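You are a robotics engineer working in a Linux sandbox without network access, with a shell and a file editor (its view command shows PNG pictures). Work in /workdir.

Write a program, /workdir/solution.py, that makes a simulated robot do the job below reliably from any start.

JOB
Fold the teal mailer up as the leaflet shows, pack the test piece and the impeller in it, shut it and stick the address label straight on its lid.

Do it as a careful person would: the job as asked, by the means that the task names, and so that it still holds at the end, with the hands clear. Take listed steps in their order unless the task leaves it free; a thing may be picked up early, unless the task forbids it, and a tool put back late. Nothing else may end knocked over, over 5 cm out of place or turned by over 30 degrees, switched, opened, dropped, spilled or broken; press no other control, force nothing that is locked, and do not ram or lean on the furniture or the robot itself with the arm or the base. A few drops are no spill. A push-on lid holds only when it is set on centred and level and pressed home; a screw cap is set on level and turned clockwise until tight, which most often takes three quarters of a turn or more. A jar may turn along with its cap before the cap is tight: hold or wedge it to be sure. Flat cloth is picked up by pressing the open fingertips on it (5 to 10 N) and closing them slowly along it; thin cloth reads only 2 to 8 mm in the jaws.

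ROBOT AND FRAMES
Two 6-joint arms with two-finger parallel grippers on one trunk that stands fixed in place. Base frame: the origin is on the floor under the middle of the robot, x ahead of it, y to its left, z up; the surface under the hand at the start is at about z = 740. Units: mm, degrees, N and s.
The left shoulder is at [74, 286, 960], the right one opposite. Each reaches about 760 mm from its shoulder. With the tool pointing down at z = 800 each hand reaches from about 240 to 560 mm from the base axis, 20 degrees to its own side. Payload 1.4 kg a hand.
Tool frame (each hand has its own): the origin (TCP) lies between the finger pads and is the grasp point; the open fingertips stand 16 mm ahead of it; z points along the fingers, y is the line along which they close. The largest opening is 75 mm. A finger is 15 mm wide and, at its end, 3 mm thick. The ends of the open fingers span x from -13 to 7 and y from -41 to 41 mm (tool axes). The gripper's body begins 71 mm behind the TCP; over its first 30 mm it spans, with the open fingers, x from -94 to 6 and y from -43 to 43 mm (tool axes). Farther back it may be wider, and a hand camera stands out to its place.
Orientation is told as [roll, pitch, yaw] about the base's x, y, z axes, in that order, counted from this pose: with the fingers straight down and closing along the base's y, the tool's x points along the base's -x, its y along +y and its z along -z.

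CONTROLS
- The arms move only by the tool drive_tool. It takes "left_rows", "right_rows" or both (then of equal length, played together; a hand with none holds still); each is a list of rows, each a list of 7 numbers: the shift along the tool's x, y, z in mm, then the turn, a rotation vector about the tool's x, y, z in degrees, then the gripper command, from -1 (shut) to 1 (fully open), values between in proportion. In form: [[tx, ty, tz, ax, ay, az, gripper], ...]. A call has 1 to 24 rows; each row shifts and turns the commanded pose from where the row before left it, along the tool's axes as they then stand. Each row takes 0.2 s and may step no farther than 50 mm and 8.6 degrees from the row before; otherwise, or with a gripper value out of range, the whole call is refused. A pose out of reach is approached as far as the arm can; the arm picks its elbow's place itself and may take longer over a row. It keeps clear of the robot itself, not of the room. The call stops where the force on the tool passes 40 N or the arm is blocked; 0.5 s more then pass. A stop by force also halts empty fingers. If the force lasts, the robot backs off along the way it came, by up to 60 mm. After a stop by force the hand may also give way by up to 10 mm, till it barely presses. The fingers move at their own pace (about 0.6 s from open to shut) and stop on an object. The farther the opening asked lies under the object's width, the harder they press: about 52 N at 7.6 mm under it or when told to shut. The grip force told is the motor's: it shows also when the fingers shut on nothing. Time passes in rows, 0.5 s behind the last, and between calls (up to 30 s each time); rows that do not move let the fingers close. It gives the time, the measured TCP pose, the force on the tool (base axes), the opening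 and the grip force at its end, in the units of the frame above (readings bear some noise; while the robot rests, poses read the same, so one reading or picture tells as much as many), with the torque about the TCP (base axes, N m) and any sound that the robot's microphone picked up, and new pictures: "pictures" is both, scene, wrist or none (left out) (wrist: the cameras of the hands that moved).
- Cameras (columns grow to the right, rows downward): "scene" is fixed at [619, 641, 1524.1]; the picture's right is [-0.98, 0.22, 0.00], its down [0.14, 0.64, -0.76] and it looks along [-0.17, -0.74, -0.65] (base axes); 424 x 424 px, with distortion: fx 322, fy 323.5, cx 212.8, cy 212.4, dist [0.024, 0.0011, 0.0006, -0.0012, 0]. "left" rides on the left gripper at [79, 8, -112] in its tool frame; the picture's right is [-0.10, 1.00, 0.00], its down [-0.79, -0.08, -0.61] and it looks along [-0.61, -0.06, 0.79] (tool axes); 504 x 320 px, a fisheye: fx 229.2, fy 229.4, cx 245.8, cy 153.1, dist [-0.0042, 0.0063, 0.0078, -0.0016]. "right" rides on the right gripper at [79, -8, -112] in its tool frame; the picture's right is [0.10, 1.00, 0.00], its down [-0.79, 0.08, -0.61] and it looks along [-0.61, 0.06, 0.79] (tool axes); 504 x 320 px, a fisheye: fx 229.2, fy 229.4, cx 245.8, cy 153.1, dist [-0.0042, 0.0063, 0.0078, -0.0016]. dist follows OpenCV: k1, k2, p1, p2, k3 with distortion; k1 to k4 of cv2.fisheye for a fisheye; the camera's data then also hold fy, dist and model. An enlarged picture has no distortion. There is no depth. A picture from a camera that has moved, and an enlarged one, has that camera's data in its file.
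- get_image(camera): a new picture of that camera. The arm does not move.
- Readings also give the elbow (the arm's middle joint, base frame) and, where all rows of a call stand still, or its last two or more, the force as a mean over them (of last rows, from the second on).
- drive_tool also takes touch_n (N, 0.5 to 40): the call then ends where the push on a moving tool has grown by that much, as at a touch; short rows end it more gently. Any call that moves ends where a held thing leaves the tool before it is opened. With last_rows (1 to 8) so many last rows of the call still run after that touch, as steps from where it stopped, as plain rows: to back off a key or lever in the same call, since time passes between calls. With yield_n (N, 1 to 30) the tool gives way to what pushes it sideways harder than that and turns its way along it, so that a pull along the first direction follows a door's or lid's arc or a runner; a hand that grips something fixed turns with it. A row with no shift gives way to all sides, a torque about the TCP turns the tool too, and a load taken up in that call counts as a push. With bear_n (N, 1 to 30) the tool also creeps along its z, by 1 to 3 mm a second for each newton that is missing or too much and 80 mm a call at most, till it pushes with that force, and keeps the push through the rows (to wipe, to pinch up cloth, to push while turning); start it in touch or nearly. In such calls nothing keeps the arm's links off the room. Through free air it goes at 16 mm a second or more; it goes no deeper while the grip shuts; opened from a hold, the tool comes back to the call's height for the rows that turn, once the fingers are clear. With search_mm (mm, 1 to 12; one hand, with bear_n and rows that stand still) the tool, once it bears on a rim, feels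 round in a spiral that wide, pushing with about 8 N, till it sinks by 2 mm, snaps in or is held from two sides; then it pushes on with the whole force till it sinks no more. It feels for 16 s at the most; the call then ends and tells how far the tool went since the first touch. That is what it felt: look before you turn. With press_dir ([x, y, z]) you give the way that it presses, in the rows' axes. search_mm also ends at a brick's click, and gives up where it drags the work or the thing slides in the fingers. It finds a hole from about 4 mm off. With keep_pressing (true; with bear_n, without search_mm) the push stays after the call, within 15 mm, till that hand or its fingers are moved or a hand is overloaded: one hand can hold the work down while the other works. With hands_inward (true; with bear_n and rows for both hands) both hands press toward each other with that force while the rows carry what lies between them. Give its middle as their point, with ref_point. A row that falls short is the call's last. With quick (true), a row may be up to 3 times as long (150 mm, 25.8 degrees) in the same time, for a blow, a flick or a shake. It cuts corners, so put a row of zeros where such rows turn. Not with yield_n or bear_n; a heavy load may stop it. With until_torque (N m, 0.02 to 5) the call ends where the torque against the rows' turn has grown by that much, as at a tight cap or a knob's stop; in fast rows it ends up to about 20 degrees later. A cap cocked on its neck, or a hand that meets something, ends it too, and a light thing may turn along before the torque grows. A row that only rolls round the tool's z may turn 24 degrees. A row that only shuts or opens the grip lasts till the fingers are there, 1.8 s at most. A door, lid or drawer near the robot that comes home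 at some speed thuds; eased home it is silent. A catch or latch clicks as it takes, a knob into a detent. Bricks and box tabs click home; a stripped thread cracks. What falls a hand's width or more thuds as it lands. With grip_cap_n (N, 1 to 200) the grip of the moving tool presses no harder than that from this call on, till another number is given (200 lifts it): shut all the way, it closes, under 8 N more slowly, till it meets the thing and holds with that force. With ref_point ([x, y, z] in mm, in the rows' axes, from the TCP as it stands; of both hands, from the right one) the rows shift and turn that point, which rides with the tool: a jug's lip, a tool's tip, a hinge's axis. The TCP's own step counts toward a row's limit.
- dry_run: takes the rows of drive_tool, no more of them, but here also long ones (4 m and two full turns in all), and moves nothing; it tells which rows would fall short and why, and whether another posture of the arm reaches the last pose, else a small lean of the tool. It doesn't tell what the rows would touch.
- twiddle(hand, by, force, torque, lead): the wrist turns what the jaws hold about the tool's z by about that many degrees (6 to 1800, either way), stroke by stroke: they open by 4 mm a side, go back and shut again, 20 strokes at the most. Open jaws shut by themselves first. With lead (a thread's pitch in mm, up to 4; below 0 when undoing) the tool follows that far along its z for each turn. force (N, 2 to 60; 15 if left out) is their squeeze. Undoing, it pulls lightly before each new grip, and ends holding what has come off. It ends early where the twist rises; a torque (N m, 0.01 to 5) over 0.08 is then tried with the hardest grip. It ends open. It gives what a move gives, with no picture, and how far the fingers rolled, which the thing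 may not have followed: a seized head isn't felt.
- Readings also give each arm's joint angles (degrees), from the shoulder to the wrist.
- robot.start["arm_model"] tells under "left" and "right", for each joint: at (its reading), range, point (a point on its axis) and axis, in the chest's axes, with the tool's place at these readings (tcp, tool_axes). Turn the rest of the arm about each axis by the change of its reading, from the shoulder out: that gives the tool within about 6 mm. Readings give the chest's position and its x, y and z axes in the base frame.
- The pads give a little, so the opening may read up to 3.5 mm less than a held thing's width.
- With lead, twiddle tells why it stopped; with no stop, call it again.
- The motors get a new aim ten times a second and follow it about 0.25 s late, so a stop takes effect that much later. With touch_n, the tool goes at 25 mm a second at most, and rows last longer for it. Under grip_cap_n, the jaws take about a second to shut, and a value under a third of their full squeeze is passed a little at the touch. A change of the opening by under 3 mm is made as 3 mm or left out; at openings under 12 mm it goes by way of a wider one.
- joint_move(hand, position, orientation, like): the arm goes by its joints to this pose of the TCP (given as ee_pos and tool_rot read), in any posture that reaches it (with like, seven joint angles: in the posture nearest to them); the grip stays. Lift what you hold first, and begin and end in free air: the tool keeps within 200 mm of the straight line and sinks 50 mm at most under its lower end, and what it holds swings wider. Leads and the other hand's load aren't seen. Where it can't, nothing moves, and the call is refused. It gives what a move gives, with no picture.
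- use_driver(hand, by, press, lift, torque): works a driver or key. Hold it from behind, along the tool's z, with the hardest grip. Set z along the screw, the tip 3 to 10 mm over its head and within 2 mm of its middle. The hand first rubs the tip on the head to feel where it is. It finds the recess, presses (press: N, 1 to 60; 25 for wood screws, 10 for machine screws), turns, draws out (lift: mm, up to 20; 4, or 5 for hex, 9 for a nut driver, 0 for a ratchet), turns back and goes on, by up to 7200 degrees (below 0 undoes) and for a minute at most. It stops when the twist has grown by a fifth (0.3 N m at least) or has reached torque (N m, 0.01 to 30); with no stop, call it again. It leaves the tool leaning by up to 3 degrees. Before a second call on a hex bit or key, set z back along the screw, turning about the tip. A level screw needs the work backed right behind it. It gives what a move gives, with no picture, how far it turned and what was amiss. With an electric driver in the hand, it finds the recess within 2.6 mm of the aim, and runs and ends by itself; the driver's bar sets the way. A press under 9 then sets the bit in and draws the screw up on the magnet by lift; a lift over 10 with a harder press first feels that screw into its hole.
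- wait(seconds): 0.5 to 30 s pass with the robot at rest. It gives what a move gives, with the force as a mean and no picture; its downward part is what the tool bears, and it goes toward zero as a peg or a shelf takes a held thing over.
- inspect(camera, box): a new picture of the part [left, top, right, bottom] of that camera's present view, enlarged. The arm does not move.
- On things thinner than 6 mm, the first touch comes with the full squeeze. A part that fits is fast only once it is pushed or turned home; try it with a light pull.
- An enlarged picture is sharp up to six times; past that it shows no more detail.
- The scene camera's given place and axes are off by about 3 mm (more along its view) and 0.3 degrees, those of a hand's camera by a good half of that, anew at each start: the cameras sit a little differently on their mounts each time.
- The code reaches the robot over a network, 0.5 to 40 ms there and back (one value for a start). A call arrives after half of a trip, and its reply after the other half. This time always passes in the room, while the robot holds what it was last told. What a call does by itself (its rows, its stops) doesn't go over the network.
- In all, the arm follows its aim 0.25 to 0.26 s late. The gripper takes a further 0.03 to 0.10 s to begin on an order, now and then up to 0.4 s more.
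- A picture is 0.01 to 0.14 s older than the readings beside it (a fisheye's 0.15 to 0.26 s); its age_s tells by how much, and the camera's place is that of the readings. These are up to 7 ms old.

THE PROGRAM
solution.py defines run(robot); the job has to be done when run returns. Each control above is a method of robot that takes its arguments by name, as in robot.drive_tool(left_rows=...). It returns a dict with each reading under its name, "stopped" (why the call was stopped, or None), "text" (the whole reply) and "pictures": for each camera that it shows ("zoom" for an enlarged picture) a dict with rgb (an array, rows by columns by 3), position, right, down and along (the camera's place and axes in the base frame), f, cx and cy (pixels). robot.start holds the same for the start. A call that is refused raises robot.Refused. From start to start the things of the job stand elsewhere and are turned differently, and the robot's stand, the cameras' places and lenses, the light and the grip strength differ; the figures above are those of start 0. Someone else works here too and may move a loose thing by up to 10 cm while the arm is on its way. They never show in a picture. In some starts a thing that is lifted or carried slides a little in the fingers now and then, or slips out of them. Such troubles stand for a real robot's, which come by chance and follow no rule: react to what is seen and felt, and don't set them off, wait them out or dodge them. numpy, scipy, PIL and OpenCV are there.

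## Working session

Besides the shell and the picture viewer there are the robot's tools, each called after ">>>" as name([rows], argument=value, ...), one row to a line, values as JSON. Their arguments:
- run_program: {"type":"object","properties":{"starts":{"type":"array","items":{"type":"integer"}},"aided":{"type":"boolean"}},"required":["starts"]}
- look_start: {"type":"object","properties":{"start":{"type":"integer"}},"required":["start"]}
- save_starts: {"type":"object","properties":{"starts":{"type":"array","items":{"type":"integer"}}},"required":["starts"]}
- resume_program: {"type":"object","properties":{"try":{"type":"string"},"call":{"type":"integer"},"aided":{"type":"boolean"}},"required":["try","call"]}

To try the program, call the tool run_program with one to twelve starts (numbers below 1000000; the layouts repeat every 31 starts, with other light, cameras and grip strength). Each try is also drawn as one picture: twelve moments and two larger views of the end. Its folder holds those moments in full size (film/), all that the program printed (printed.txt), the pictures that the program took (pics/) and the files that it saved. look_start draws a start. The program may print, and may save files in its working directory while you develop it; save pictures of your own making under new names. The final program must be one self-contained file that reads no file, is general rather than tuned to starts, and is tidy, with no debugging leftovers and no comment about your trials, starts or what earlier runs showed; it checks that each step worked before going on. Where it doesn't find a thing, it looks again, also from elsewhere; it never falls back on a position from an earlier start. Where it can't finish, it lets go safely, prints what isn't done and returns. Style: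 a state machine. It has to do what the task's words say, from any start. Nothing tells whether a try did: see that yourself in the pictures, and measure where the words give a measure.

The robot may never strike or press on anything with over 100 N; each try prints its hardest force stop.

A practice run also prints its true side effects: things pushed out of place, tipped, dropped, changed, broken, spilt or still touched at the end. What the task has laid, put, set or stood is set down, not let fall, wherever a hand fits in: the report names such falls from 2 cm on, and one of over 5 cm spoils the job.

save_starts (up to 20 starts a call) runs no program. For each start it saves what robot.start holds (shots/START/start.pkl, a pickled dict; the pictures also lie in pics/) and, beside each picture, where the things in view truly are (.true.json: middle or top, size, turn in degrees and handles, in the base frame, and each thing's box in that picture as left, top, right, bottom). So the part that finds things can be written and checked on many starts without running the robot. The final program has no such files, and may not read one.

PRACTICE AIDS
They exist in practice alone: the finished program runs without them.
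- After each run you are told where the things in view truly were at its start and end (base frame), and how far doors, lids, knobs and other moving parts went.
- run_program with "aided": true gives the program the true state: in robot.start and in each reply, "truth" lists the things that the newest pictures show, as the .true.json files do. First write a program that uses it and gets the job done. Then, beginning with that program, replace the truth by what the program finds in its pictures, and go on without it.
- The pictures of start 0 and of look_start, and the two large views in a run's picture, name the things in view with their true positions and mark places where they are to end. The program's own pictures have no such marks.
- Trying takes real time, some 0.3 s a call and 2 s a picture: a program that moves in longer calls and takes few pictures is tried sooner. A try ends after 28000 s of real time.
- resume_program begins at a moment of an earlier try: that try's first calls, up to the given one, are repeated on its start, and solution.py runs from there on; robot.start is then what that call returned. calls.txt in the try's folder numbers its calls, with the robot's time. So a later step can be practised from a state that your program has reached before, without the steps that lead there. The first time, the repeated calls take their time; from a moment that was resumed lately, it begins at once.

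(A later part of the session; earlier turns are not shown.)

>>> run_program(starts=[217,220,221,222,225,226,227,230,231,235,237,245])

```text
start 217: the program ran to its end; ended at 993 s after 492 calls; force stops 1, the hardest at 40 N; side effects: none; picture: runs/109_start217/film.png
truly, at the start (base frame, mm): teal mailer middle [487.0, -158.0, 741.0], turned 99.0 degrees; test piece middle [434.0, 111.0, 749.0], turned 162.0 degrees; teal mailer inside top [483.0, -158.0, 743.0], turned 99.0 degrees; impeller middle [428.0, 209.0, 749.0], turned -119.0 degrees; address label middle [477.0, -477.0, 815.0], turned -125.0 degrees; teal mailer left lid wing middle [331.0, -289.0, 741.0], turned to 0.0 degrees (shut 90.0, open 0.0); teal mailer lid middle [315.0, -185.0, 741.0], turned to -0.0 degrees (shut 90.0, open 0.0); teal mailer tuck flap middle [233.0, -198.0, 741.0], turned to -0.0 degrees (shut 90.0, open 0.0); teal mailer left back ear middle [420.0, -285.0, 741.0], turned to 0.0 degrees (shut 90.0, open 0.0); teal mailer back wall middle [400.0, -172.0, 741.0], turned to -0.0 degrees (shut 90.0, open 0.0); teal mailer right lid wing middle [298.0, -81.0, 741.0], turned to 0.0 degrees (shut 90.0, open 0.0); teal mailer right back ear middle [384.0, -58.0, 741.0], turned to 0.0 degrees (shut 90.0, open 0.0); teal mailer left outer wall middle [507.0, -281.0, 741.0], turned to -0.0 degrees (shut 90.0, open 0.0); teal mailer right inner wall middle [457.0, 34.0, 741.0], turned to 0.0 degrees (shut 90.0, open 0.0); teal mailer left wall top middle [512.0, -316.0, 741.0], turned to 0.0 degrees (shut 90.0, open 0.0); teal mailer right wall top middle [462.0, 0.0, 741.0], turned to 0.0 degrees (shut 90.0, open 0.0)
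truly, at the end (base frame, mm): address label middle [482.0, 41.0, 804.0], turned -57.0 degrees; teal mailer left wall top middle [418.0, 135.0, 805.0], turned to 81.0 degrees (shut 90.0, open 0.0); teal mailer left outer wall middle [416.0, 138.0, 773.0], turned to 89.6 degrees (shut 90.0, open 0.0); teal mailer left inner wall middle [420.0, 132.0, 775.0], turned to 98.2 degrees (shut 90.0, open 0.0); teal mailer left lid wing middle [426.0, 125.0, 780.0], turned to 102.7 degrees (shut 90.0, open 0.0); label feeder middle [508.0, -498.0, 777.0], turned -125.0 degrees; teal mailer lid middle [469.0, 61.0, 802.0], turned to 91.5 degrees (shut 90.0, open 0.0); teal mailer back wall middle [515.0, 92.0, 773.0], turned to 90.9 degrees (shut 90.0, open 0.0); teal mailer tuck flap middle [424.0, 31.0, 772.0], turned to 88.1 degrees (shut 90.0, open 0.0); teal mailer front wall middle [421.0, 29.0, 773.0], turned to 89.4 degrees (shut 90.0, open 0.0)
truly, parts that move: teal mailer left lid wing turns from 90 (shut) to 0 (open) degrees: 0 at the start, -0.2 to 172 on the way, 102.7 at the end; teal mailer lid turns from 90 (shut) to 0 (open) degrees: -0 at the start, -6.8 to 91.5 on the way, 91.5 at the end; teal mailer tuck flap turns from 90 (shut) to 0 (open) degrees: -0 at the start, -1.3 to 115.2 on the way, 88.1 at the end; teal mailer left back ear turns from 90 (shut) to 0 (open) degrees: 0 at the start, -57 to 172 on the way, 90 at the end; teal mailer back wall turns from 90 (shut) to 0 (open) degrees: -0 at the start, -0 to 156.5 on the way, 90.9 at the end; teal mailer right lid wing turns from 90 (shut) to 0 (open) degrees: 0 at the start, 0 to 172 on the way, 103.2 at the end; teal mailer right back ear turns from 90 (shut) to 0 (open) degrees: 0 at the start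, -57 to 172 on the way, 89.9 at the end; teal mailer left outer wall turns from 90 (shut) to 0 (open) degrees: -0 at the start, -0 to 90.4 on the way, 89.6 at the end
Trying to lay the flat mailer out: stopped in row 23 (left hand): the force on the tool passed its limit at 40 N
Trying to pack the impeller: the impeller is not in the jaws

start 220: the program ran to its end; ended at 968 s after 466 calls; force stops 1, the hardest at 40 N; side effects: none; picture: runs/109_start220/film.png
truly, at the start (base frame, mm): teal mailer middle [544.0, -1.0, 741.0], turned 51.0 degrees; test piece middle [538.0, 310.0, 749.0], turned 69.0 degrees; teal mailer inside top [541.0, 1.0, 743.0], turned 51.0 degrees; impeller middle [651.0, 234.0, 749.0], turned 14.0 degrees; address label middle [353.0, -389.0, 815.0], turned -91.0 degrees; teal mailer tuck flap middle [344.0, 161.0, 741.0], turned to -0.0 degrees (shut 90.0, open 0.0); teal mailer lid middle [409.0, 108.0, 741.0], turned to -0.0 degrees (shut 90.0, open 0.0); teal mailer left lid wing middle [342.0, 27.0, 741.0], turned to 0.0 degrees (shut 90.0, open 0.0); teal mailer right lid wing middle [475.0, 191.0, 741.0], turned to 0.0 degrees (shut 90.0, open 0.0); teal mailer back wall middle [476.0, 54.0, 741.0], turned to -0.0 degrees (shut 90.0, open 0.0); teal mailer left back ear middle [404.0, -36.0, 741.0], turned to 0.0 degrees (shut 90.0, open 0.0); teal mailer left inner wall middle [422.0, -152.0, 741.0], turned to 0.0 degrees (shut 90.0, open 0.0); teal mailer left wall top middle [444.0, -126.0, 741.0], turned to 0.0 degrees (shut 90.0, open 0.0); teal mailer left outer wall middle [465.0, -98.0, 741.0], turned to -0.0 degrees (shut 90.0, open 0.0); teal mailer right back ear middle [549.0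, 143.0, 741.0], turned to 0.0 degrees (shut 90.0, open 0.0); teal mailer left front ear middle [539.0, -145.0, 741.0], turned to -0.0 degrees (shut 90.0, open 0.0)
truly, at the end (base frame, mm): teal mailer middle [472.0, 60.0, 741.0], turned -56.0 degrees; address label middle [484.0, 44.0, 804.0], turned -57.0 degrees; label feeder middle [391.0, -389.0, 777.0], turned -91.0 degrees; teal mailer left wall top middle [422.0, 134.0, 805.0], turned to 80.5 degrees (shut 90.0, open 0.0); teal mailer left outer wall middle [420.0, 137.0, 773.0], turned to 89.7 degrees (shut 90.0, open 0.0); teal mailer left inner wall middle [424.0, 131.0, 775.0], turned to 98.7 degrees (shut 90.0, open 0.0); teal mailer left lid wing middle [430.0, 124.0, 780.0], turned to 102.7 degrees (shut 90.0, open 0.0); teal mailer lid middle [473.0, 60.0, 802.0], turned to 91.5 degrees (shut 90.0, open 0.0); teal mailer back wall middle [519.0, 91.0, 773.0], turned to 90.9 degrees (shut 90.0, open 0.0); teal mailer tuck flap middle [428.0, 30.0, 772.0], turned to 88.1 degrees (shut 90.0, open 0.0); teal mailer front wall middle [425.0, 28.0, 773.0], turned to 89.4 degrees (shut 90.0, open 0.0)
truly, parts that move: teal mailer tuck flap turns from 90 (shut) to 0 (open) degrees: -0 at the start, -0 to 115.2 on the way, 88.1 at the end; teal mailer lid turns from 90 (shut) to 0 (open) degrees: -0 at the start, -0.9 to 91.5 on the way, 91.5 at the end; teal mailer left lid wing turns from 90 (shut) to 0 (open) degrees: 0 at the start, 0 to 172 on the way, 102.7 at the end; teal mailer right lid wing turns from 90 (shut) to 0 (open) degrees: 0 at the start, 0 to 172 on the way, 103.1 at the end; teal mailer back wall turns from 90 (shut) to 0 (open) degrees: -0 at the start, -0.2 to 149.4 on the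 way, 90.9 at the end; teal mailer left back ear turns from 90 (shut) to 0 (open) degrees: 0 at the start, -31.4 to 172 on the way, 90 at the end; teal mailer left inner wall turns from 90 (shut) to 0 (open) degrees: 0 at the start, 0 to 111.3 on the way, 98.7 at the end; teal mailer left wall top turns from 90 (shut) to 0 (open) degrees: 0 at the start, 0 to 85.1 on the way, 80.5 at the end
Trying to lay the flat mailer out: stopped in row 23 (left hand): the force on the tool passed its limit at 40 N

start 221: the program ran to its end; ended at 1344 s after 640 calls; force stops 0; side effects: none; picture: runs/109_start221/film.png
truly, at the start (base frame, mm): teal mailer middle [378.0, -60.0, 741.0], turned -115.0 degrees; test piece middle [211.0, 80.0, 749.0], turned -151.0 degrees; teal mailer inside top [382.0, -62.0, 743.0], turned -115.0 degrees; impeller middle [397.0, 356.0, 749.0], turned 45.0 degrees; address label middle [232.0, -335.0, 815.0], turned -112.0 degrees; teal mailer left front ear middle [349.0, 81.0, 741.0], turned to -0.0 degrees (shut 90.0, open 0.0); teal mailer right outer wall middle [325.0, -173.0, 741.0], turned to -0.0 degrees (shut 90.0, open 0.0); teal mailer right wall top middle [310.0, -205.0, 741.0], turned to 0.0 degrees (shut 90.0, open 0.0); teal mailer right back ear middle [407.0, -201.0, 741.0], turned to 0.0 degrees (shut 90.0, open 0.0); teal mailer right inner wall middle [295.0, -236.0, 741.0], turned to 0.0 degrees (shut 90.0, open 0.0); teal mailer front wall middle [299.0, -23.0, 741.0], turned to 0.0 degrees (shut 90.0, open 0.0); teal mailer left outer wall middle [432.0, 53.0, 741.0], turned to -0.0 degrees (shut 90.0, open 0.0); teal mailer right front ear middle [251.0, -127.0, 741.0], turned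 to -0.0 degrees (shut 90.0, open 0.0); teal mailer left wall top middle [447.0, 84.0, 741.0], turned to 0.0 degrees (shut 90.0, open 0.0); teal mailer back wall middle [458.0, -98.0, 741.0], turned to -0.0 degrees (shut 90.0, open 0.0); label feeder middle [267.0, -349.0, 777.0], turned -112.0 degrees
truly, at the end (base frame, mm): address label middle [474.0, 36.0, 804.0], turned -41.0 degrees; label feeder middle [268.0, -349.0, 777.0], turned -112.0 degrees
truly, parts that move: teal mailer left front ear turns from 90 (shut) to 0 (open) degrees: -0 at the start, -0 to 172 on the way, 89.8 at the end; teal mailer right outer wall turns from 90 (shut) to 0 (open) degrees: -0 at the start, -0 to 90.5 on the way, 89.6 at the end; teal mailer right wall top turns from 90 (shut) to 0 (open) degrees: 0 at the start, 0 to 83.9 on the way, 82.2 at the end; teal mailer right back ear turns from 90 (shut) to 0 (open) degrees: 0 at the start, -36.1 to 172 on the way, 89.8 at the end; teal mailer right inner wall turns from 90 (shut) to 0 (open) degrees: 0 at the start, 0 to 110.3 on the way, 97.1 at the end; teal mailer front wall turns from 90 (shut) to 0 (open) degrees: 0 at the start, 0 to 94.4 on the way, 89.4 at the end; teal mailer left outer wall turns from 90 (shut) to 0 (open) degrees: -0 at the start, -0 to 90.4 on the way, 89.6 at the end; teal mailer right front ear turns from 90 (shut) to 0 (open) degrees: -0 at the start, -0 to 168.7 on the way, 89.8 at the end
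Trying to move the parts out of the way: the impeller is not in the jaws
Trying to peel the label off: row 4 (row 4: the arm would meet the robot's body; short by 6.0 mm and 0.0 degrees)
Trying to peel the label off: row 5 (row 5: the arm would meet the robot's body; short by 8.0 mm and 0.0 degrees)
Trying to press the label on straight: the label does not lie straight on the lid
Trying to press the label on straight: the label does not lie straight on the lid
Trying to press the label on straight: the label does not lie straight on the lid
Trying to press the label on straight: the label does not lie straight on the lid
Trying to press the label on straight: the label does not lie straight on the lid
Trying to press the label on straight: the label does not lie straight on the lid
Not done: press the label on straight

start 222: the program ran to its end; ended at 967 s after 474 calls; force stops 0; side effects: none; picture: runs/109_start222/film.png
truly, at the start (base frame, mm): teal mailer middle [471.0, -45.0, 741.0], turned 19.0 degrees; test piece middle [442.0, 373.0, 749.0], turned 167.0 degrees; teal mailer inside top [469.0, -41.0, 743.0], turned 19.0 degrees; impeller middle [575.0, 233.0, 749.0], turned 153.0 degrees; address label middle [368.0, -412.0, 815.0], turned -91.0 degrees; teal mailer left wall top middle [320.0, -98.0, 741.0], turned to 0.0 degrees (shut 90.0, open 0.0); teal mailer left inner wall middle [287.0, -110.0, 741.0], turned to 0.0 degrees (shut 90.0, open 0.0); teal mailer left outer wall middle [353.0, -87.0, 741.0], turned to -0.0 degrees (shut 90.0, open 0.0); teal mailer left back ear middle [333.0, -2.0, 741.0], turned to 0.0 degrees (shut 90.0, open 0.0); teal mailer left front ear middle [391.0, -165.0, 741.0], turned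 to -0.0 degrees (shut 90.0, open 0.0); teal mailer left lid wing middle [313.0, 85.0, 741.0], turned to 0.0 degrees (shut 90.0, open 0.0); teal mailer tuck flap middle [385.0, 197.0, 741.0], turned to -0.0 degrees (shut 90.0, open 0.0); teal mailer lid middle [413.0, 119.0, 741.0], turned to -0.0 degrees (shut 90.0, open 0.0); teal mailer back wall middle [441.0, 38.0, 741.0], turned to -0.0 degrees (shut 90.0, open 0.0); teal mailer front wall middle [500.0, -128.0, 741.0], turned to 0.0 degrees (shut 90.0, open 0.0); teal mailer right lid wing middle [512.0, 155.0, 741.0], turned to 0.0 degrees (shut 90.0, open 0.0)
truly, at the end (base frame, mm): teal mailer middle [471.0, 59.0, 741.0], turned -56.0 degrees; address label middle [481.0, 40.0, 804.0], turned -57.0 degrees; label feeder middle [406.0, -413.0, 777.0], turned -91.0 degrees; teal mailer left wall top middle [420.0, 134.0, 805.0], turned to 80.3 degrees (shut 90.0, open 0.0); teal mailer left outer wall middle [419.0, 137.0, 773.0], turned to 89.7 degrees (shut 90.0, open 0.0); teal mailer left inner wall middle [423.0, 131.0, 775.0], turned to 99.0 degrees (shut 90.0, open 0.0); teal mailer left lid wing middle [429.0, 124.0, 780.0], turned to 102.7 degrees (shut 90.0, open 0.0); teal mailer lid middle [471.0, 59.0, 802.0], turned to 91.4 degrees (shut 90.0, open 0.0); teal mailer back wall middle [517.0, 90.0, 773.0], turned to 91.0 degrees (shut 90.0, open 0.0); teal mailer tuck flap middle [426.0, 29.0, 772.0], turned to 88.2 degrees (shut 90.0, open 0.0); teal mailer front wall middle [423.0, 28.0, 773.0], turned to 89.4 degrees (shut 90.0, open 0.0)
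truly, parts that move: teal mailer left wall top turns from 90 (shut) to 0 (open) degrees: 0 at the start, 0 to 86.9 on the way, 80.3 at the end; teal mailer left inner wall turns from 90 (shut) to 0 (open) degrees: 0 at the start, 0 to 109.2 on the way, 99 at the end; teal mailer left outer wall turns from 90 (shut) to 0 (open) degrees: -0 at the start, -0 to 90.4 on the way, 89.7 at the end; teal mailer left back ear turns from 90 (shut) to 0 (open) degrees: 0 at the start, -52 to 172 on the way, 90 at the end; teal mailer left front ear turns from 90 (shut) to 0 (open) degrees: -0 at the start, -0 to 172 on the way, 89.9 at the end; teal mailer left lid wing turns from 90 (shut) to 0 (open) degrees: 0 at the start, 0 to 172 on the way, 102.7 at the end; teal mailer tuck flap turns from 90 (shut) to 0 (open) degrees: -0 at the start, -1.1 to 115.2 on the way, 88.2 at the end; teal mailer lid turns from 90 (shut) to 0 (open) degrees: -0 at the start, -5.3 to 91.4 on the way, 91.4 at the end
Trying to move the parts out of the way: the impeller has slipped out

start 225: the program ran to its end; ended at 973 s after 489 calls; force stops 0; side effects: none; picture: runs/109_start225/film.png
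truly, at the start (base frame, mm): teal mailer middle [433.0, 55.0, 741.0], turned -97.0 degrees; test piece middle [575.0, 260.0, 749.0], turned -56.0 degrees; teal mailer inside top [437.0, 54.0, 743.0], turned -97.0 degrees; impeller middle [495.0, 429.0, 749.0], turned -89.0 degrees; address label middle [418.0, -324.0, 815.0], turned -88.0 degrees; teal mailer right front ear middle [334.0, -49.0, 741.0], turned to -0.0 degrees (shut 90.0, open 0.0); teal mailer front wall middle [346.0, 65.0, 741.0], turned to 0.0 degrees (shut 90.0, open 0.0); teal mailer right outer wall middle [419.0, -69.0, 741.0], turned to -0.0 degrees (shut 90.0, open 0.0); teal mailer right wall top middle [415.0, -104.0, 741.0], turned to 0.0 degrees (shut 90.0, open 0.0); teal mailer right inner wall middle [411.0, -138.0, 741.0], turned to 0.0 degrees (shut 90.0, open 0.0); teal mailer right back ear middle [506.0, -69.0, 741.0], turned to 0.0 degrees (shut 90.0, open 0.0); teal mailer left front ear middle [360.0, 179.0, 741.0], turned to -0.0 degrees (shut 90.0, open 0.0); teal mailer back wall middle [521.0, 45.0, 741.0], turned to -0.0 degrees (shut 90.0, open 0.0); label feeder middle [456.0, -323.0, 777.0], turned -88.0 degrees; teal mailer left outer wall middle [448.0, 179.0, 741.0], turned to -0.0 degrees (shut 90.0, open 0.0); teal mailer right lid wing middle [595.0, -70.0, 741.0], turned to 0.0 degrees (shut 90.0, open 0.0)
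truly, at the end (base frame, mm): address label middle [482.0, 43.0, 804.0], turned -56.0 degrees; label feeder middle [456.0, -323.0, 777.0], turned -88.0 degrees
truly, parts that move: teal mailer right front ear turns from 90 (shut) to 0 (open) degrees: -0 at the start, -0 to 169.7 on the way, 89.8 at the end; teal mailer front wall turns from 90 (shut) to 0 (open) degrees: 0 at the start, 0 to 95 on the way, 89.4 at the end; teal mailer right outer wall turns from 90 (shut) to 0 (open) degrees: -0 at the start, -0 to 90.3 on the way, 89.6 at the end; teal mailer right wall top turns from 90 (shut) to 0 (open) degrees: 0 at the start, 0 to 82.1 on the way, 81.4 at the end; teal mailer right inner wall turns from 90 (shut) to 0 (open) degrees: 0 at the start, 0 to 103.2 on the way, 97.9 at the end; teal mailer right back ear turns from 90 (shut) to 0 (open) degrees: 0 at the start, -43.7 to 172 on the way, 90 at the end; teal mailer left front ear turns from 90 (shut) to 0 (open) degrees: -0 at the start, -0 to 172 on the way, 89.9 at the end; teal mailer back wall turns from 90 (shut) to 0 (open) degrees: -0 at the start, -0 to 152.5 on the way, 91 at the end

start 226: the program ran to its end; ended at 953 s after 451 calls; force stops 0; side effects: none; picture: runs/109_start226/film.png
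truly, at the start (base frame, mm): teal mailer middle [485.0, -149.0, 741.0], turned 20.0 degrees; test piece middle [357.0, 188.0, 749.0], turned -155.0 degrees; teal mailer inside top [484.0, -146.0, 743.0], turned 20.0 degrees; impeller middle [377.0, 332.0, 749.0], turned -85.0 degrees; address label middle [248.0, -429.0, 815.0], turned -93.0 degrees; teal mailer tuck flap middle [398.0, 92.0, 741.0], turned to -0.0 degrees (shut 90.0, open 0.0); teal mailer left lid wing middle [327.0, -21.0, 741.0], turned to 0.0 degrees (shut 90.0, open 0.0); teal mailer lid middle [426.0, 15.0, 741.0], turned to -0.0 degrees (shut 90.0, open 0.0); teal mailer left inner wall middle [303.0, -216.0, 741.0], turned to 0.0 degrees (shut 90.0, open 0.0); teal mailer left wall top middle [335.0, -204.0, 741.0], turned to 0.0 degrees (shut 90.0, open 0.0); teal mailer left outer wall middle [368.0, -192.0, 741.0], turned to -0.0 degrees (shut 90.0, open 0.0); teal mailer left back ear middle [348.0, -107.0, 741.0], turned to 0.0 degrees (shut 90.0, open 0.0); teal mailer back wall middle [455.0, -66.0, 741.0], turned to -0.0 degrees (shut 90.0, open 0.0); teal mailer right lid wing middle [525.0, 51.0, 741.0], turned to 0.0 degrees (shut 90.0, open 0.0); teal mailer left front ear middle [407.0, -270.0, 741.0], turned to -0.0 degrees (shut 90.0, open 0.0); teal mailer right back ear middle [564.0, -29.0, 741.0], turned to 0.0 degrees (shut 90.0, open 0.0)
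truly, at the end (base frame, mm): address label middle [480.0, 42.0, 804.0], turned -56.0 degrees; label feeder middle [286.0, -431.0, 777.0], turned -93.0 degrees; teal mailer left wall top middle [413.0, 135.0, 805.0], turned to 81.2 degrees (shut 90.0, open 0.0); teal mailer left outer wall middle [411.0, 137.0, 773.0], turned to 89.6 degrees (shut 90.0, open 0.0); teal mailer left inner wall middle [415.0, 131.0, 775.0], turned to 98.1 degrees (shut 90.0, open 0.0); teal mailer left lid wing middle [421.0, 124.0, 780.0], turned to 102.7 degrees (shut 90.0, open 0.0); teal mailer lid middle [465.0, 62.0, 802.0], turned to 91.5 degrees (shut 90.0, open 0.0); teal mailer back wall middle [511.0, 94.0, 773.0], turned to 90.9 degrees (shut 90.0, open 0.0); teal mailer tuck flap middle [421.0, 30.0, 772.0], turned to 88.1 degrees (shut 90.0, open 0.0); teal mailer front wall middle [419.0, 28.0, 773.0], turned to 89.4 degrees (shut 90.0, open 0.0)
truly, parts that move: teal mailer tuck flap turns from 90 (shut) to 0 (open) degrees: -0 at the start, -1.6 to 115.2 on the way, 88.1 at the end; teal mailer left lid wing turns from 90 (shut) to 0 (open) degrees: 0 at the start, -0.2 to 172 on the way, 102.7 at the end; teal mailer lid turns from 90 (shut) to 0 (open) degrees: -0 at the start, -7.6 to 91.5 on the way, 91.5 at the end; teal mailer left inner wall turns from 90 (shut) to 0 (open) degrees: 0 at the start, 0 to 110.5 on the way, 98.1 at the end; teal mailer left wall top turns from 90 (shut) to 0 (open) degrees: 0 at the start, 0 to 82.4 on the way, 81.2 at the end; teal mailer left outer wall turns from 90 (shut) to 0 (open) degrees: -0 at the start, -0 to 90.4 on the way, 89.6 at the end; teal mailer left back ear turns from 90 (shut) to 0 (open) degrees: 0 at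 the start, -59.1 to 172 on the way, 90 at the end; teal mailer back wall turns from 90 (shut) to 0 (open) degrees: -0 at the start, -0 to 157.1 on the way, 90.9 at the end

start 227: the program ran to its end; ended at 1051 s after 527 calls; force stops 2, the hardest at 40 N; side effects: none; picture: runs/109_start227/film.png
truly, at the start (base frame, mm): teal mailer middle [483.0, -36.0, 741.0], turned -130.0 degrees; test piece middle [417.0, 219.0, 749.0], turned -109.0 degrees; teal mailer inside top [486.0, -39.0, 743.0], turned -130.0 degrees; impeller middle [536.0, 425.0, 749.0], turned 169.0 degrees; address label middle [419.0, -375.0, 815.0], turned -101.0 degrees; teal mailer right front ear middle [343.0, -70.0, 741.0], turned to -0.0 degrees (shut 90.0, open 0.0); teal mailer right wall top middle [381.0, -159.0, 741.0], turned to 0.0 degrees (shut 90.0, open 0.0); teal mailer right inner wall middle [359.0, -186.0, 741.0], turned to 0.0 degrees (shut 90.0, open 0.0); teal mailer right outer wall middle [403.0, -133.0, 741.0], turned to -0.0 degrees (shut 90.0, open 0.0); teal mailer right back ear middle [477.0, -180.0, 741.0], turned to 0.0 degrees (shut 90.0, open 0.0); teal mailer front wall middle [416.0, 20.0, 741.0], turned to 0.0 degrees (shut 90.0, open 0.0); teal mailer back wall middle [551.0, -92.0, 741.0], turned to -0.0 degrees (shut 90.0, open 0.0); teal mailer right lid wing middle [551.0, -229.0, 741.0], turned to 0.0 degrees (shut 90.0, open 0.0); teal mailer left front ear middle [490.0, 108.0, 741.0], turned to -0.0 degrees (shut 90.0, open 0.0); label feeder middle [456.0, -383.0, 777.0], turned -101.0 degrees; teal mailer lid middle [618.0, -147.0, 741.0], turned to -0.0 degrees (shut 90.0, open 0.0)
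truly, at the end (base frame, mm): address label middle [482.0, 43.0, 804.0], turned -56.0 degrees; label feeder middle [456.0, -383.0, 777.0], turned -101.0 degrees
truly, parts that move: teal mailer right front ear turns from 90 (shut) to 0 (open) degrees: -0 at the start, -0 to 167.5 on the way, 89.8 at the end; teal mailer right wall top turns from 90 (shut) to 0 (open) degrees: 0 at the start, -0.1 to 84.6 on the way, 81.2 at the end; teal mailer right inner wall turns from 90 (shut) to 0 (open) degrees: 0 at the start, 0 to 108.3 on the way, 98 at the end; teal mailer right outer wall turns from 90 (shut) to 0 (open) degrees: -0 at the start, -0.1 to 90.5 on the way, 89.6 at the end; teal mailer right back ear turns from 90 (shut) to 0 (open) degrees: 0 at the start, -43.9 to 172 on the way, 89.9 at the end; teal mailer front wall turns from 90 (shut) to 0 (open) degrees: 0 at the start, 0 to 95.3 on the way, 89.4 at the end; teal mailer back wall turns from 90 (shut) to 0 (open) degrees: -0 at the start, -0 to 152.6 on the way, 90.9 at the end; teal mailer right lid wing turns from 90 (shut) to 0 (open) degrees: 0 at the start, -0.2 to 172 on the way, 103.2 at the end
Trying to lay the flat mailer out: stopped in row 24 (right hand): the force on the tool passed its limit at 40 N
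Trying to lay the flat mailer out: stopped in row 20 (right hand): the force on the tool passed its limit at 40 N
Trying to roll the right wall: the mailer has slipped
Trying to roll the right wall: the mailer has slipped

start 230: the program ran to its end; ended at 954 s after 458 calls; force stops 0; side effects: none; picture: runs/109_start230/film.png
truly, at the start (base frame, mm): teal mailer middle [457.0, -5.0, 741.0], turned -110.0 degrees; test piece middle [322.0, 287.0, 749.0], turned -118.0 degrees; teal mailer inside top [461.0, -6.0, 743.0], turned -110.0 degrees; impeller middle [412.0, 315.0, 749.0], turned 120.0 degrees; address label middle [504.0, -295.0, 815.0], turned -115.0 degrees; teal mailer right front ear middle [337.0, -83.0, 741.0], turned to -0.0 degrees (shut 90.0, open 0.0); teal mailer left front ear middle [415.0, 133.0, 741.0], turned to -0.0 degrees (shut 90.0, open 0.0); teal mailer right wall top middle [403.0, -155.0, 741.0], turned to 0.0 degrees (shut 90.0, open 0.0); teal mailer right inner wall middle [391.0, -187.0, 741.0], turned to 0.0 degrees (shut 90.0, open 0.0); teal mailer right outer wall middle [415.0, -122.0, 741.0], turned to -0.0 degrees (shut 90.0, open 0.0); teal mailer left wall top middle [512.0, 146.0, 741.0], turned to 0.0 degrees (shut 90.0, open 0.0); teal mailer left outer wall middle [500.0, 113.0, 741.0], turned to -0.0 degrees (shut 90.0, open 0.0); teal mailer front wall middle [375.0, 25.0, 741.0], turned to 0.0 degrees (shut 90.0, open 0.0); teal mailer left inner wall middle [524.0, 178.0, 741.0], turned to 0.0 degrees (shut 90.0, open 0.0); teal mailer right back ear middle [499.0, -142.0, 741.0], turned to 0.0 degrees (shut 90.0, open 0.0); teal mailer back wall middle [540.0, -35.0,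 741.0], turned to -0.0 degrees (shut 90.0, open 0.0)
truly, at the end (base frame, mm): address label middle [482.0, 41.0, 804.0], turned -56.0 degrees; teal mailer left wall top middle [419.0, 133.0, 805.0], turned to 80.4 degrees (shut 90.0, open 0.0); teal mailer left outer wall middle [417.0, 136.0, 773.0], turned to 89.7 degrees (shut 90.0, open 0.0); teal mailer left inner wall middle [421.0, 130.0, 775.0], turned to 98.8 degrees (shut 90.0, open 0.0); teal mailer left lid wing middle [427.0, 123.0, 780.0], turned to 102.7 degrees (shut 90.0, open 0.0); teal mailer lid middle [470.0, 59.0, 802.0], turned to 91.4 degrees (shut 90.0, open 0.0); teal mailer back wall middle [516.0, 91.0, 773.0], turned to 91.0 degrees (shut 90.0, open 0.0); teal mailer tuck flap middle [426.0, 28.0, 772.0], turned to 88.2 degrees (shut 90.0, open 0.0); teal mailer front wall middle [423.0, 27.0, 773.0], turned to 89.4 degrees (shut 90.0, open 0.0)
truly, parts that move: teal mailer right front ear turns from 90 (shut) to 0 (open) degrees: -0 at the start, -0 to 169.8 on the way, 89.8 at the end; teal mailer left front ear turns from 90 (shut) to 0 (open) degrees: -0 at the start, -0 to 170.7 on the way, 89.8 at the end; teal mailer right wall top turns from 90 (shut) to 0 (open) degrees: 0 at the start, -0.1 to 81.3 on the way, 80.8 at the end; teal mailer right inner wall turns from 90 (shut) to 0 (open) degrees: 0 at the start, -0.1 to 110.4 on the way, 98.5 at the end; teal mailer right outer wall turns from 90 (shut) to 0 (open) degrees: -0 at the start, -0 to 90.3 on the way, 89.6 at the end; teal mailer left wall top turns from 90 (shut) to 0 (open) degrees: 0 at the start, 0 to 84.1 on the way, 80.4 at the end; teal mailer left outer wall turns from 90 (shut) to 0 (open) degrees: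 -0 at the start, -0 to 90.4 on the way, 89.7 at the end; teal mailer front wall turns from 90 (shut) to 0 (open) degrees: 0 at the start, 0 to 95.2 on the way, 89.4 at the end

start 231: the program ran to its end; ended at 963 s after 467 calls; force stops 0; side effects: none; picture: runs/109_start231/film.png
truly, at the start (base frame, mm): teal mailer middle [422.0, -86.0, 741.0], turned -94.0 degrees; test piece middle [441.0, 224.0, 749.0], turned -66.0 degrees; teal mailer inside top [426.0, -86.0, 743.0], turned -94.0 degrees; impeller middle [590.0, 187.0, 749.0], turned -166.0 degrees; address label middle [512.0, -427.0, 815.0], turned -69.0 degrees; teal mailer right front ear middle [327.0, -195.0, 741.0], turned to -0.0 degrees (shut 90.0, open 0.0); teal mailer right outer wall middle [413.0, -211.0, 741.0], turned to -0.0 degrees (shut 90.0, open 0.0); teal mailer right wall top middle [411.0, -245.0, 741.0], turned to 0.0 degrees (shut 90.0, open 0.0); teal mailer right inner wall middle [408.0, -280.0, 741.0], turned to 0.0 degrees (shut 90.0, open 0.0); teal mailer front wall middle [334.0, -80.0, 741.0], turned to 0.0 degrees (shut 90.0, open 0.0); teal mailer right back ear middle [500.0, -207.0, 741.0], turned to 0.0 degrees (shut 90.0, open 0.0); teal mailer back wall middle [510.0, -92.0, 741.0], turned to -0.0 degrees (shut 90.0, open 0.0); teal mailer left front ear middle [343.0, 35.0, 741.0], turned to -0.0 degrees (shut 90.0, open 0.0); teal mailer right lid wing middle [589.0, -203.0, 741.0], turned to 0.0 degrees (shut 90.0, open 0.0); teal mailer left outer wall middle [430.0, 39.0, 741.0], turned to -0.0 degrees (shut 90.0, open 0.0); label feeder middle [548.0, -414.0, 777.0], turned -69.0 degrees
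truly, at the end (base frame, mm): address label middle [482.0, 46.0, 804.0], turned -58.0 degrees; label feeder middle [548.0, -414.0, 777.0], turned -69.0 degrees
truly, parts that move: teal mailer right front ear turns from 90 (shut) to 0 (open) degrees: -0 at the start, -0 to 169.5 on the way, 89.8 at the end; teal mailer right outer wall turns from 90 (shut) to 0 (open) degrees: -0 at the start, -0 to 90.5 on the way, 89.6 at the end; teal mailer right wall top turns from 90 (shut) to 0 (open) degrees: 0 at the start, 0 to 82.7 on the way, 81.6 at the end; teal mailer right inner wall turns from 90 (shut) to 0 (open) degrees: 0 at the start, 0 to 103.5 on the way, 97.7 at the end; teal mailer front wall turns from 90 (shut) to 0 (open) degrees: 0 at the start, 0 to 95.3 on the way, 89.4 at the end; teal mailer right back ear turns from 90 (shut) to 0 (open) degrees: 0 at the start, -57.2 to 172 on the way, 89.9 at the end; teal mailer back wall turns from 90 (shut) to 0 (open) degrees: -0 at the start, -0 to 156.5 on the way, 91 at the end; teal mailer left front ear turns from 90 (shut) to 0 (open) degrees: -0 at the start, -0 to 172 on the way, 89.7 at the end
Trying to pack the test piece: the test piece is not in the jaws

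start 235: the program ran to its end; ended at 917 s after 441 calls; force stops 0; side effects: none; picture: runs/109_start235/film.png
truly, at the start (base frame, mm): teal mailer middle [467.0, 9.0, 741.0], turned -121.0 degrees; test piece middle [477.0, 294.0, 749.0], turned -13.0 degrees; teal mailer inside top [471.0, 7.0, 743.0], turned -121.0 degrees; impeller middle [593.0, 306.0, 749.0], turned -142.0 degrees; address label middle [421.0, -374.0, 815.0], turned -121.0 degrees; teal mailer right front ear middle [334.0, -45.0, 741.0], turned to -0.0 degrees (shut 90.0, open 0.0); teal mailer right wall top middle [385.0, -128.0, 741.0], turned to 0.0 degrees (shut 90.0, open 0.0); teal mailer right outer wall middle [403.0, -98.0, 741.0], turned to -0.0 degrees (shut 90.0, open 0.0); teal mailer right inner wall middle [367.0, -157.0, 741.0], turned to 0.0 degrees (shut 90.0, open 0.0); teal mailer front wall middle [392.0, 54.0, 741.0], turned to 0.0 degrees (shut 90.0, open 0.0); teal mailer right back ear middle [482.0, -134.0, 741.0], turned to 0.0 degrees (shut 90.0, open 0.0); teal mailer back wall middle [543.0, -36.0, 741.0], turned to -0.0 degrees (shut 90.0, open 0.0); teal mailer left front ear middle [452.0, 152.0, 741.0], turned to -0.0 degrees (shut 90.0, open 0.0); teal mailer right lid wing middle [563.0, -171.0, 741.0], turned to 0.0 degrees (shut 90.0, open 0.0); teal mailer left outer wall middle [532.0, 116.0, 741.0], turned to -0.0 degrees (shut 90.0, open 0.0); teal mailer lid middle [617.0, -81.0, 741.0], turned to -0.0 degrees (shut 90.0, open 0.0)
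truly, at the end (base frame, mm): address label middle [477.0, 43.0, 804.0], turned -54.0 degrees; teal mailer left wall top middle [407.0, 132.0, 805.0], turned to 80.3 degrees (shut 90.0, open 0.0); teal mailer left outer wall middle [405.0, 135.0, 773.0], turned to 89.7 degrees (shut 90.0, open 0.0); label feeder middle [454.0, -393.0, 777.0], turned -121.0 degrees; teal mailer left inner wall middle [409.0, 129.0, 775.0], turned to 99.0 degrees (shut 90.0, open 0.0); teal mailer left lid wing middle [416.0, 122.0, 780.0], turned to 102.7 degrees (shut 90.0, open 0.0); teal mailer lid middle [462.0, 60.0, 802.0], turned to 91.4 degrees (shut 90.0, open 0.0); teal mailer back wall middle [506.0, 93.0, 773.0], turned to 91.0 degrees (shut 90.0, open 0.0); teal mailer tuck flap middle [418.0, 28.0, 772.0], turned to 88.1 degrees (shut 90.0, open 0.0); teal mailer front wall middle [416.0, 26.0, 773.0], turned to 89.4 degrees (shut 90.0, open 0.0)
truly, parts that move: teal mailer right front ear turns from 90 (shut) to 0 (open) degrees: -0 at the start, -0 to 166.6 on the way, 89.6 at the end; teal mailer right wall top turns from 90 (shut) to 0 (open) degrees: 0 at the start, 0 to 83.6 on the way, 82.2 at the end; teal mailer right outer wall turns from 90 (shut) to 0 (open) degrees: -0 at the start, -0 to 90.5 on the way, 89.6 at the end; teal mailer right inner wall turns from 90 (shut) to 0 (open) degrees: 0 at the start, 0 to 110.6 on the way, 97 at the end; teal mailer front wall turns from 90 (shut) to 0 (open) degrees: 0 at the start, 0 to 95.2 on the way, 89.4 at the end; teal mailer right back ear turns from 90 (shut) to 0 (open) degrees: 0 at the start, -69.9 to 172 on the way, 90 at the end; teal mailer back wall turns from 90 (shut) to 0 (open) degrees: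 -0 at the start, -0 to 160.1 on the way, 91 at the end; teal mailer left front ear turns from 90 (shut) to 0 (open) degrees: -0 at the start, -0 to 172 on the way, 89.7 at the end

start 237: the program ran to its end; ended at 948 s after 480 calls; force stops 0; side effects: none; picture: runs/109_start237/film.png
truly, at the start (base frame, mm): teal mailer middle [399.0, -139.0, 741.0], turned -120.0 degrees; test piece middle [562.0, 185.0, 749.0], turned 81.0 degrees; teal mailer inside top [402.0, -141.0, 743.0], turned -120.0 degrees; impeller middle [322.0, 197.0, 749.0], turned -26.0 degrees; address label middle [450.0, -441.0, 815.0], turned -89.0 degrees; teal mailer right outer wall middle [336.0, -247.0, 741.0], turned to -0.0 degrees (shut 90.0, open 0.0); teal mailer right wall top middle [319.0, -278.0, 741.0], turned to 0.0 degrees (shut 90.0, open 0.0); teal mailer right front ear middle [266.0, -195.0, 741.0], turned to -0.0 degrees (shut 90.0, open 0.0); teal mailer right inner wall middle [302.0, -307.0, 741.0], turned to 0.0 degrees (shut 90.0, open 0.0); teal mailer left front ear middle [381.0, 4.0, 741.0], turned to -0.0 degrees (shut 90.0, open 0.0); teal mailer right back ear middle [416.0, -282.0, 741.0], turned to 0.0 degrees (shut 90.0, open 0.0); teal mailer front wall middle [323.0, -95.0, 741.0], turned to 0.0 degrees (shut 90.0, open 0.0); teal mailer back wall middle [475.0, -183.0, 741.0], turned to -0.0 degrees (shut 90.0, open 0.0); teal mailer left wall top middle [479.0, -1.0, 741.0], turned to 0.0 degrees (shut 90.0, open 0.0); teal mailer left outer wall middle [461.0, -31.0, 741.0], turned to -0.0 degrees (shut 90.0, open 0.0); teal mailer left inner wall middle [496.0, 29.0, 741.0], turned to 0.0 degrees (shut 90.0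, open 0.0)
truly, at the end (base frame, mm): teal mailer middle [419.0, 63.0, 741.0], turned -98.0 degrees; test piece middle [406.0, 37.0, 752.0], turned 82.0 degrees; impeller middle [410.0, 101.0, 752.0], turned -27.0 degrees; address label middle [450.0, -441.0, 815.0], turned -89.0 degrees; label feeder middle [488.0, -441.0, 777.0], turned -89.0 degrees; teal mailer left lid wing middle [429.0, 140.0, 826.0], turned to 102.7 degrees (shut 90.0, open 0.0); teal mailer left wall top middle [431.0, 153.0, 805.0], turned to 80.1 degrees (shut 90.0, open 0.0); teal mailer left outer wall middle [432.0, 156.0, 773.0], turned to 89.6 degrees (shut 90.0, open 0.0); teal mailer left inner wall middle [431.0, 149.0, 775.0], turned to 99.2 degrees (shut 90.0, open 0.0); teal mailer tuck flap middle [370.0, 70.0, 868.0], turned to 67.6 degrees (shut 90.0, open 0.0); teal mailer lid middle [434.0, 61.0, 842.0], turned to 46.2 degrees (shut 90.0, open 0.0); teal mailer front wall middle [363.0, 71.0, 773.0], turned to 90.6 degrees (shut 90.0, open 0.0); teal mailer right wall top middle [407.0, -26.0, 805.0], turned to 81.3 degrees (shut 90.0, open 0.0); teal mailer right lid wing middle [409.0, -13.0, 826.0], turned to 103.2 degrees (shut 90.0, open 0.0); teal mailer back wall middle [475.0, 56.0, 773.0], turned to 90.7 degrees (shut 90.0, open 0.0); teal mailer right outer wall middle [406.0, -29.0, 773.0], turned to 89.6 degrees (shut 90.0, open 0.0)
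truly, parts that move: teal mailer right outer wall turns from 90 (shut) to 0 (open) degrees: -0 at the start, -0 to 90.5 on the way, 89.6 at the end; teal mailer right wall top turns from 90 (shut) to 0 (open) degrees: 0 at the start, 0 to 82.2 on the way, 81.3 at the end; teal mailer right front ear turns from 90 (shut) to 0 (open) degrees: -0 at the start, -0 to 167.8 on the way, 89.5 at the end; teal mailer right inner wall turns from 90 (shut) to 0 (open) degrees: 0 at the start, 0 to 110.6 on the way, 98 at the end; teal mailer left front ear turns from 90 (shut) to 0 (open) degrees: -0 at the start, -0 to 172 on the way, 89.5 at the end; teal mailer right back ear turns from 90 (shut) to 0 (open) degrees: 0 at the start, -48.5 to 172 on the way, 89.5 at the end; teal mailer front wall turns from 90 (shut) to 0 (open) degrees: 0 at the start, 0 to 95.3 on the way, 90.6 at the end; teal mailer back wall turns from 90 (shut) to 0 (open) degrees: -0 at the start, -0 to 153.9 on the way, 90.7 at the end
Trying to move the parts out of the way: the impeller is not in the jaws
Trying to shut the lid: the lid has not gone home
Trying to turn the wings in: the left camera finds no place to look from
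Trying to turn the wings in: the left camera finds no place to look from
Trying to turn the wings in: the left camera finds no place to look from
Trying to turn the wings in: the left camera finds no place to look from
Trying to turn the wings in: the left camera finds no place to look from
Trying to turn the wings in: the left camera finds no place to look from
Not done: turn the wings in, turn the flap in, shut the lid, turn the mailer, peel the label off, bring the label over the lid, lay the label on the lid, press the label on straight

start 245: the program ran to its end; ended at 1024 s after 498 calls; force stops 1, the hardest at 40 N; side effects: none; picture: runs/109_start245/film.png
truly, at the start (base frame, mm): teal mailer middle [403.0, -131.0, 741.0], turned -24.0 degrees; test piece middle [361.0, 319.0, 749.0], turned -159.0 degrees; teal mailer inside top [404.0, -127.0, 743.0], turned -24.0 degrees; impeller middle [253.0, 183.0, 749.0], turned 18.0 degrees; address label middle [346.0, -308.0, 815.0], turned -115.0 degrees; teal mailer left lid wing middle [379.0, 72.0, 741.0], turned to 0.0 degrees (shut 90.0, open 0.0); teal mailer left front ear middle [262.0, -163.0, 741.0], turned to -0.0 degrees (shut 90.0, open 0.0); teal mailer left outer wall middle [289.0, -80.0, 741.0], turned to -0.0 degrees (shut 90.0, open 0.0); teal mailer left back ear middle [333.0, -5.0, 741.0], turned to 0.0 degrees (shut 90.0, open 0.0); teal mailer front wall middle [367.0, -211.0, 741.0], turned to 0.0 degrees (shut 90.0, open 0.0); teal mailer left wall top middle [257.0, -65.0, 741.0], turned to 0.0 degrees (shut 90.0, open 0.0); teal mailer left inner wall middle [226.0, -51.0, 741.0], turned to 0.0 degrees (shut 90.0, open 0.0); label feeder middle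 [381.0, -324.0, 777.0], turned -115.0 degrees; teal mailer lid middle [474.0, 28.0, 741.0], turned to -0.0 degrees (shut 90.0, open 0.0); teal mailer back wall middle [439.0, -51.0, 741.0], turned to -0.0 degrees (shut 90.0, open 0.0); teal mailer tuck flap middle [508.0, 104.0, 741.0], turned to -0.0 degrees (shut 90.0, open 0.0)
truly, at the end (base frame, mm): address label middle [479.0, 43.0, 804.0], turned -59.0 degrees; label feeder middle [381.0, -324.0, 777.0], turned -115.0 degrees; teal mailer left wall top middle [417.0, 138.0, 805.0], turned to 80.6 degrees (shut 90.0, open 0.0); teal mailer left outer wall middle [415.0, 141.0, 773.0], turned to 89.6 degrees (shut 90.0, open 0.0); teal mailer left inner wall middle [419.0, 135.0, 775.0], turned to 98.7 degrees (shut 90.0, open 0.0); teal mailer left lid wing middle [425.0, 128.0, 780.0], turned to 102.7 degrees (shut 90.0, open 0.0); teal mailer lid middle [466.0, 63.0, 802.0], turned to 91.5 degrees (shut 90.0, open 0.0); teal mailer back wall middle [513.0, 93.0, 773.0], turned to 90.9 degrees (shut 90.0, open 0.0); teal mailer tuck flap middle [421.0, 33.0, 772.0], turned to 88.1 degrees (shut 90.0, open 0.0); teal mailer front wall middle [418.0, 32.0, 773.0], turned to 89.4 degrees (shut 90.0, open 0.0)
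truly, parts that move: teal mailer left lid wing turns from 90 (shut) to 0 (open) degrees: 0 at the start, -0.4 to 172 on the way, 102.7 at the end; teal mailer left front ear turns from 90 (shut) to 0 (open) degrees: -0 at the start, -0 to 172 on the way, 89.6 at the end; teal mailer left outer wall turns from 90 (shut) to 0 (open) degrees: -0 at the start, -0 to 90.4 on the way, 89.6 at the end; teal mailer left back ear turns from 90 (shut) to 0 (open) degrees: 0 at the start, -30 to 172 on the way, 89.7 at the end; teal mailer front wall turns from 90 (shut) to 0 (open) degrees: 0 at the start, -1.5 to 95.6 on the way, 89.4 at the end; teal mailer left wall top turns from 90 (shut) to 0 (open) degrees: 0 at the start, 0 to 85.8 on the way, 80.6 at the end; teal mailer left inner wall turns from 90 (shut) to 0 (open) degrees: 0 at the start, 0 to 111.1 on the way, 98.7 at the end; teal mailer lid turns from 90 (shut) to 0 (open) degrees: -0 at the start, -1.5 to 91.5 on the way, 91.5 at the end
Trying to lay the flat mailer out: stopped in row 14 (right hand): the force on the tool passed its limit at 40 N
```

```bash
cd /workdir; ls runs/109_start237 runs/109_start237/film; ls runs/109_start237/pics | grep png | tail -42 | tr '\n' ' '; tail -75 runs/109_start237/calls.txt | cut -c1-110 | awk 'NR%1==0' | head -50; sed -n '/== fold_flap/,/== fold_wings/p' runs/105_start113/log.txt | cut -c1-170 | sed -E 's/ (fE|bE|outer|top|inner)[+-]=90(\/[0-9]+)?//g' | head -24
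```

```text
runs/109_start237:
calls.txt
film
film.png
pics
printed.txt
solution.py

runs/109_start237/film:
00_0s.png
01_38s.png
02_67s.png
03_108s.png
04_175s.png
05_221s.png
06_311s.png
07_387s.png
08_539s.png
09_742s.png
10_827s.png
11_948s.png
322_right.png 323_zoom.png 344_left.png 345_zoom.png 348_zoom.png 352_left.png 353_zoom.png 375_left.png 376_zoom.png 380_left.png 388_left.png 389_zoom.png 394_left.png 395_zoom.png 398_left.png 405_left.png 406_zoom.png 410_left.png 411_zoom.png 426_left.png 427_zoom.png 434_zoom.png 441_left.png 442_zoom.png 450_zoom.png 453_left.png 456_right.png 463_zoom.png 466_left.png 469_right.png 477_zoom.png 480_left.png 483_right.png 490_zoom.png 493_left.png 497_right.png 504_zoom.png 507_left.png 510_right.png 518_zoom.png 521_left.png 524_right.png 406 785.5 s get_image
407 789.0 s drive_tool
408 790.0 s wait
409 790.0 s get_image
410 798.3 s drive_tool
411 799.8 s drive_tool
412 801.1 s drive_tool
413 802.5 s drive_tool
414 804.9 s drive_tool
415 807.9 s drive_tool
416 807.9 s inspect
417 810.9 s drive_tool
418 811.9 s wait
419 811.9 s get_image
420 815.6 s drive_tool
421 816.6 s wait
422 816.6 s get_image
423 826.7 s drive_tool
424 828.2 s drive_tool
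425 829.6 s drive_tool
426 831.0 s drive_tool
427 833.4 s drive_tool
428 836.4 s drive_tool
429 836.4 s inspect
430 839.3 s drive_tool
431 840.3 s wait
432 840.3 s get_image
433 844.0 s drive_tool
434 845.0 s wait
435 845.0 s get_image
436 854.1 s drive_tool
437 855.7 s drive_tool
438 857.0 s drive_tool
439 858.3 s drive_tool
440 860.7 s drive_tool
441 863.7 s drive_tool
442 863.7 s inspect
443 866.7 s drive_tool
444 867.7 s wait
445 867.7 s get_image
446 871.5 s drive_tool
447 872.5 s wait
448 872.5 s get_image
449 882.6 s drive_tool
450 884.1 s drive_tool
451 885.5 s drive_tool
452 886.8 s drive_tool
453 889.3 s drive_tool
454 892.3 s drive_tool
455 892.3 s inspect
[361 724s] == fold_flap
[362 727s]     fold_flap:1941 r tip [ 58.2  15.7 108.6] err [-1.8 -3.9  2.4] push [-0.3  1.   0.3] gap 4.7
[366 734s]    fit [88, 89] seen 0.85 box 411,64,-93 tilt 0 err -4.0,0.9,-0.7 f=91/90 b=89/91 lid=41/39 wing+=175/
[368 740s]     fold_flap:1953 l tip [  0.3 -37.5 195.5] err [ 0.3 -0.   0.6] push [ 0.2  0.4 -1.8] gap 67.7
[369 742s]     fold_flap:1954 l tip [ -2.9 -45.4 117.5] err [-2.9  1.  -2. ] push [ 0.5  3.5 -3.9] gap 68.0
[369 742s]     fold_flap:1954 r tip [ 61.4  16.1 106.3] err [-2.1 -5.   0.1] push [ 1.7 -3.9 -1.1] gap 4.7
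[370 744s]     fold_flap:1957 l tip [ -1.5 -12.1 119.1] err [-1.5 -3.6  1.5] push [ 0.5  3.1 -4.2] gap 54.4
[370 744s]     fold_flap:1957 r tip [ 62.2  18.2 105.6] err [-1.3 -3.  -0.6] push [ 1.9 -2.  -0.9] gap 4.7
[371 746s]     fold_flap:1958 l tip [ -0.6  -9.4 118.6] err [-0.6 -1.   1.1] push [ 0.3  0.6 -2.4] gap 37.4
[372 749s] STOP stopped in row 10 (left hand): the held thing left the tool; the commanded pose is now the
[372 749s]    regain play
[377 754s]     fold_flap:1961 r tip [136.3  19.  105.3] err [1.3 1.6 0.9] push [-2.3  1.7 -2.2] gap 21.6
[377 754s]    end cpu 2 box 429,62,-93 tilt 0 err -22.0,2.9,-0.7 f=91/90 b=89 lid=41/52 flap=100/90 wing+=100/103
[377 754s] == shut
[378 755s]     shut:1972 l tip [ -0.7 -30.6  84. ] err [-0.7 -6.7 -3.7] push [ 0.1  1.5 -2.6] gap 29.5
[379 757s]     shut:1973 l tip [ -3.3 -15.4  83.1] err [-3.3 -5.9 -8.8] push [ 0.1 -0.6 -2.1] gap 66.2
[380 758s]     shut:1974 l tip [ -3.6 -17.3  70.8] err [-3.6 -2.5  3.4] push [  1.3   4.1 -15. ] gap 66.6
[381 760s]     shut:1976 l tip [ -0.4 -13.4 131. ] err [-0.4  1.3  3.7] push [ 1.   2.9 -4.1] gap 66.2
[385 764s]    fit [90, 91] seen 0.05 box 434,140,-55 tilt 12 err -11.5,-60.9,-30.1 f=91/91 b=89 lid=90/56 flap=90/-51
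[385 764s]    fit [90, 91] seen 0.22 box 434,140,-55 tilt 12 err -8.1,-7.7,-4.9 f=91/91 b=89 lid=90/56 flap=90/-51 w
[385 764s]    fit [90, 91] seen 0.21 box 434,140,-55 tilt 12 err -8.6,-7.3,-4.7 f=91/91 b=89 lid=90/56 flap=90/-51 w
[385 764s]    end cpu 2 box 434,140,-55 tilt 12 err -27.0,-75.1,-38.7 f=91/91 b=89 lid=90/56 flap=90/-51 wing+=90/10
[385 764s] PRINT Trying to shut the lid: the mailer is not as it should be
[386 766s]     let_go:1367 l tip [-88.2 -42.1 210.1] err [-2.1  1.6  3.4] push [ 0.7 -0.1 -0.6] gap 23.8
```

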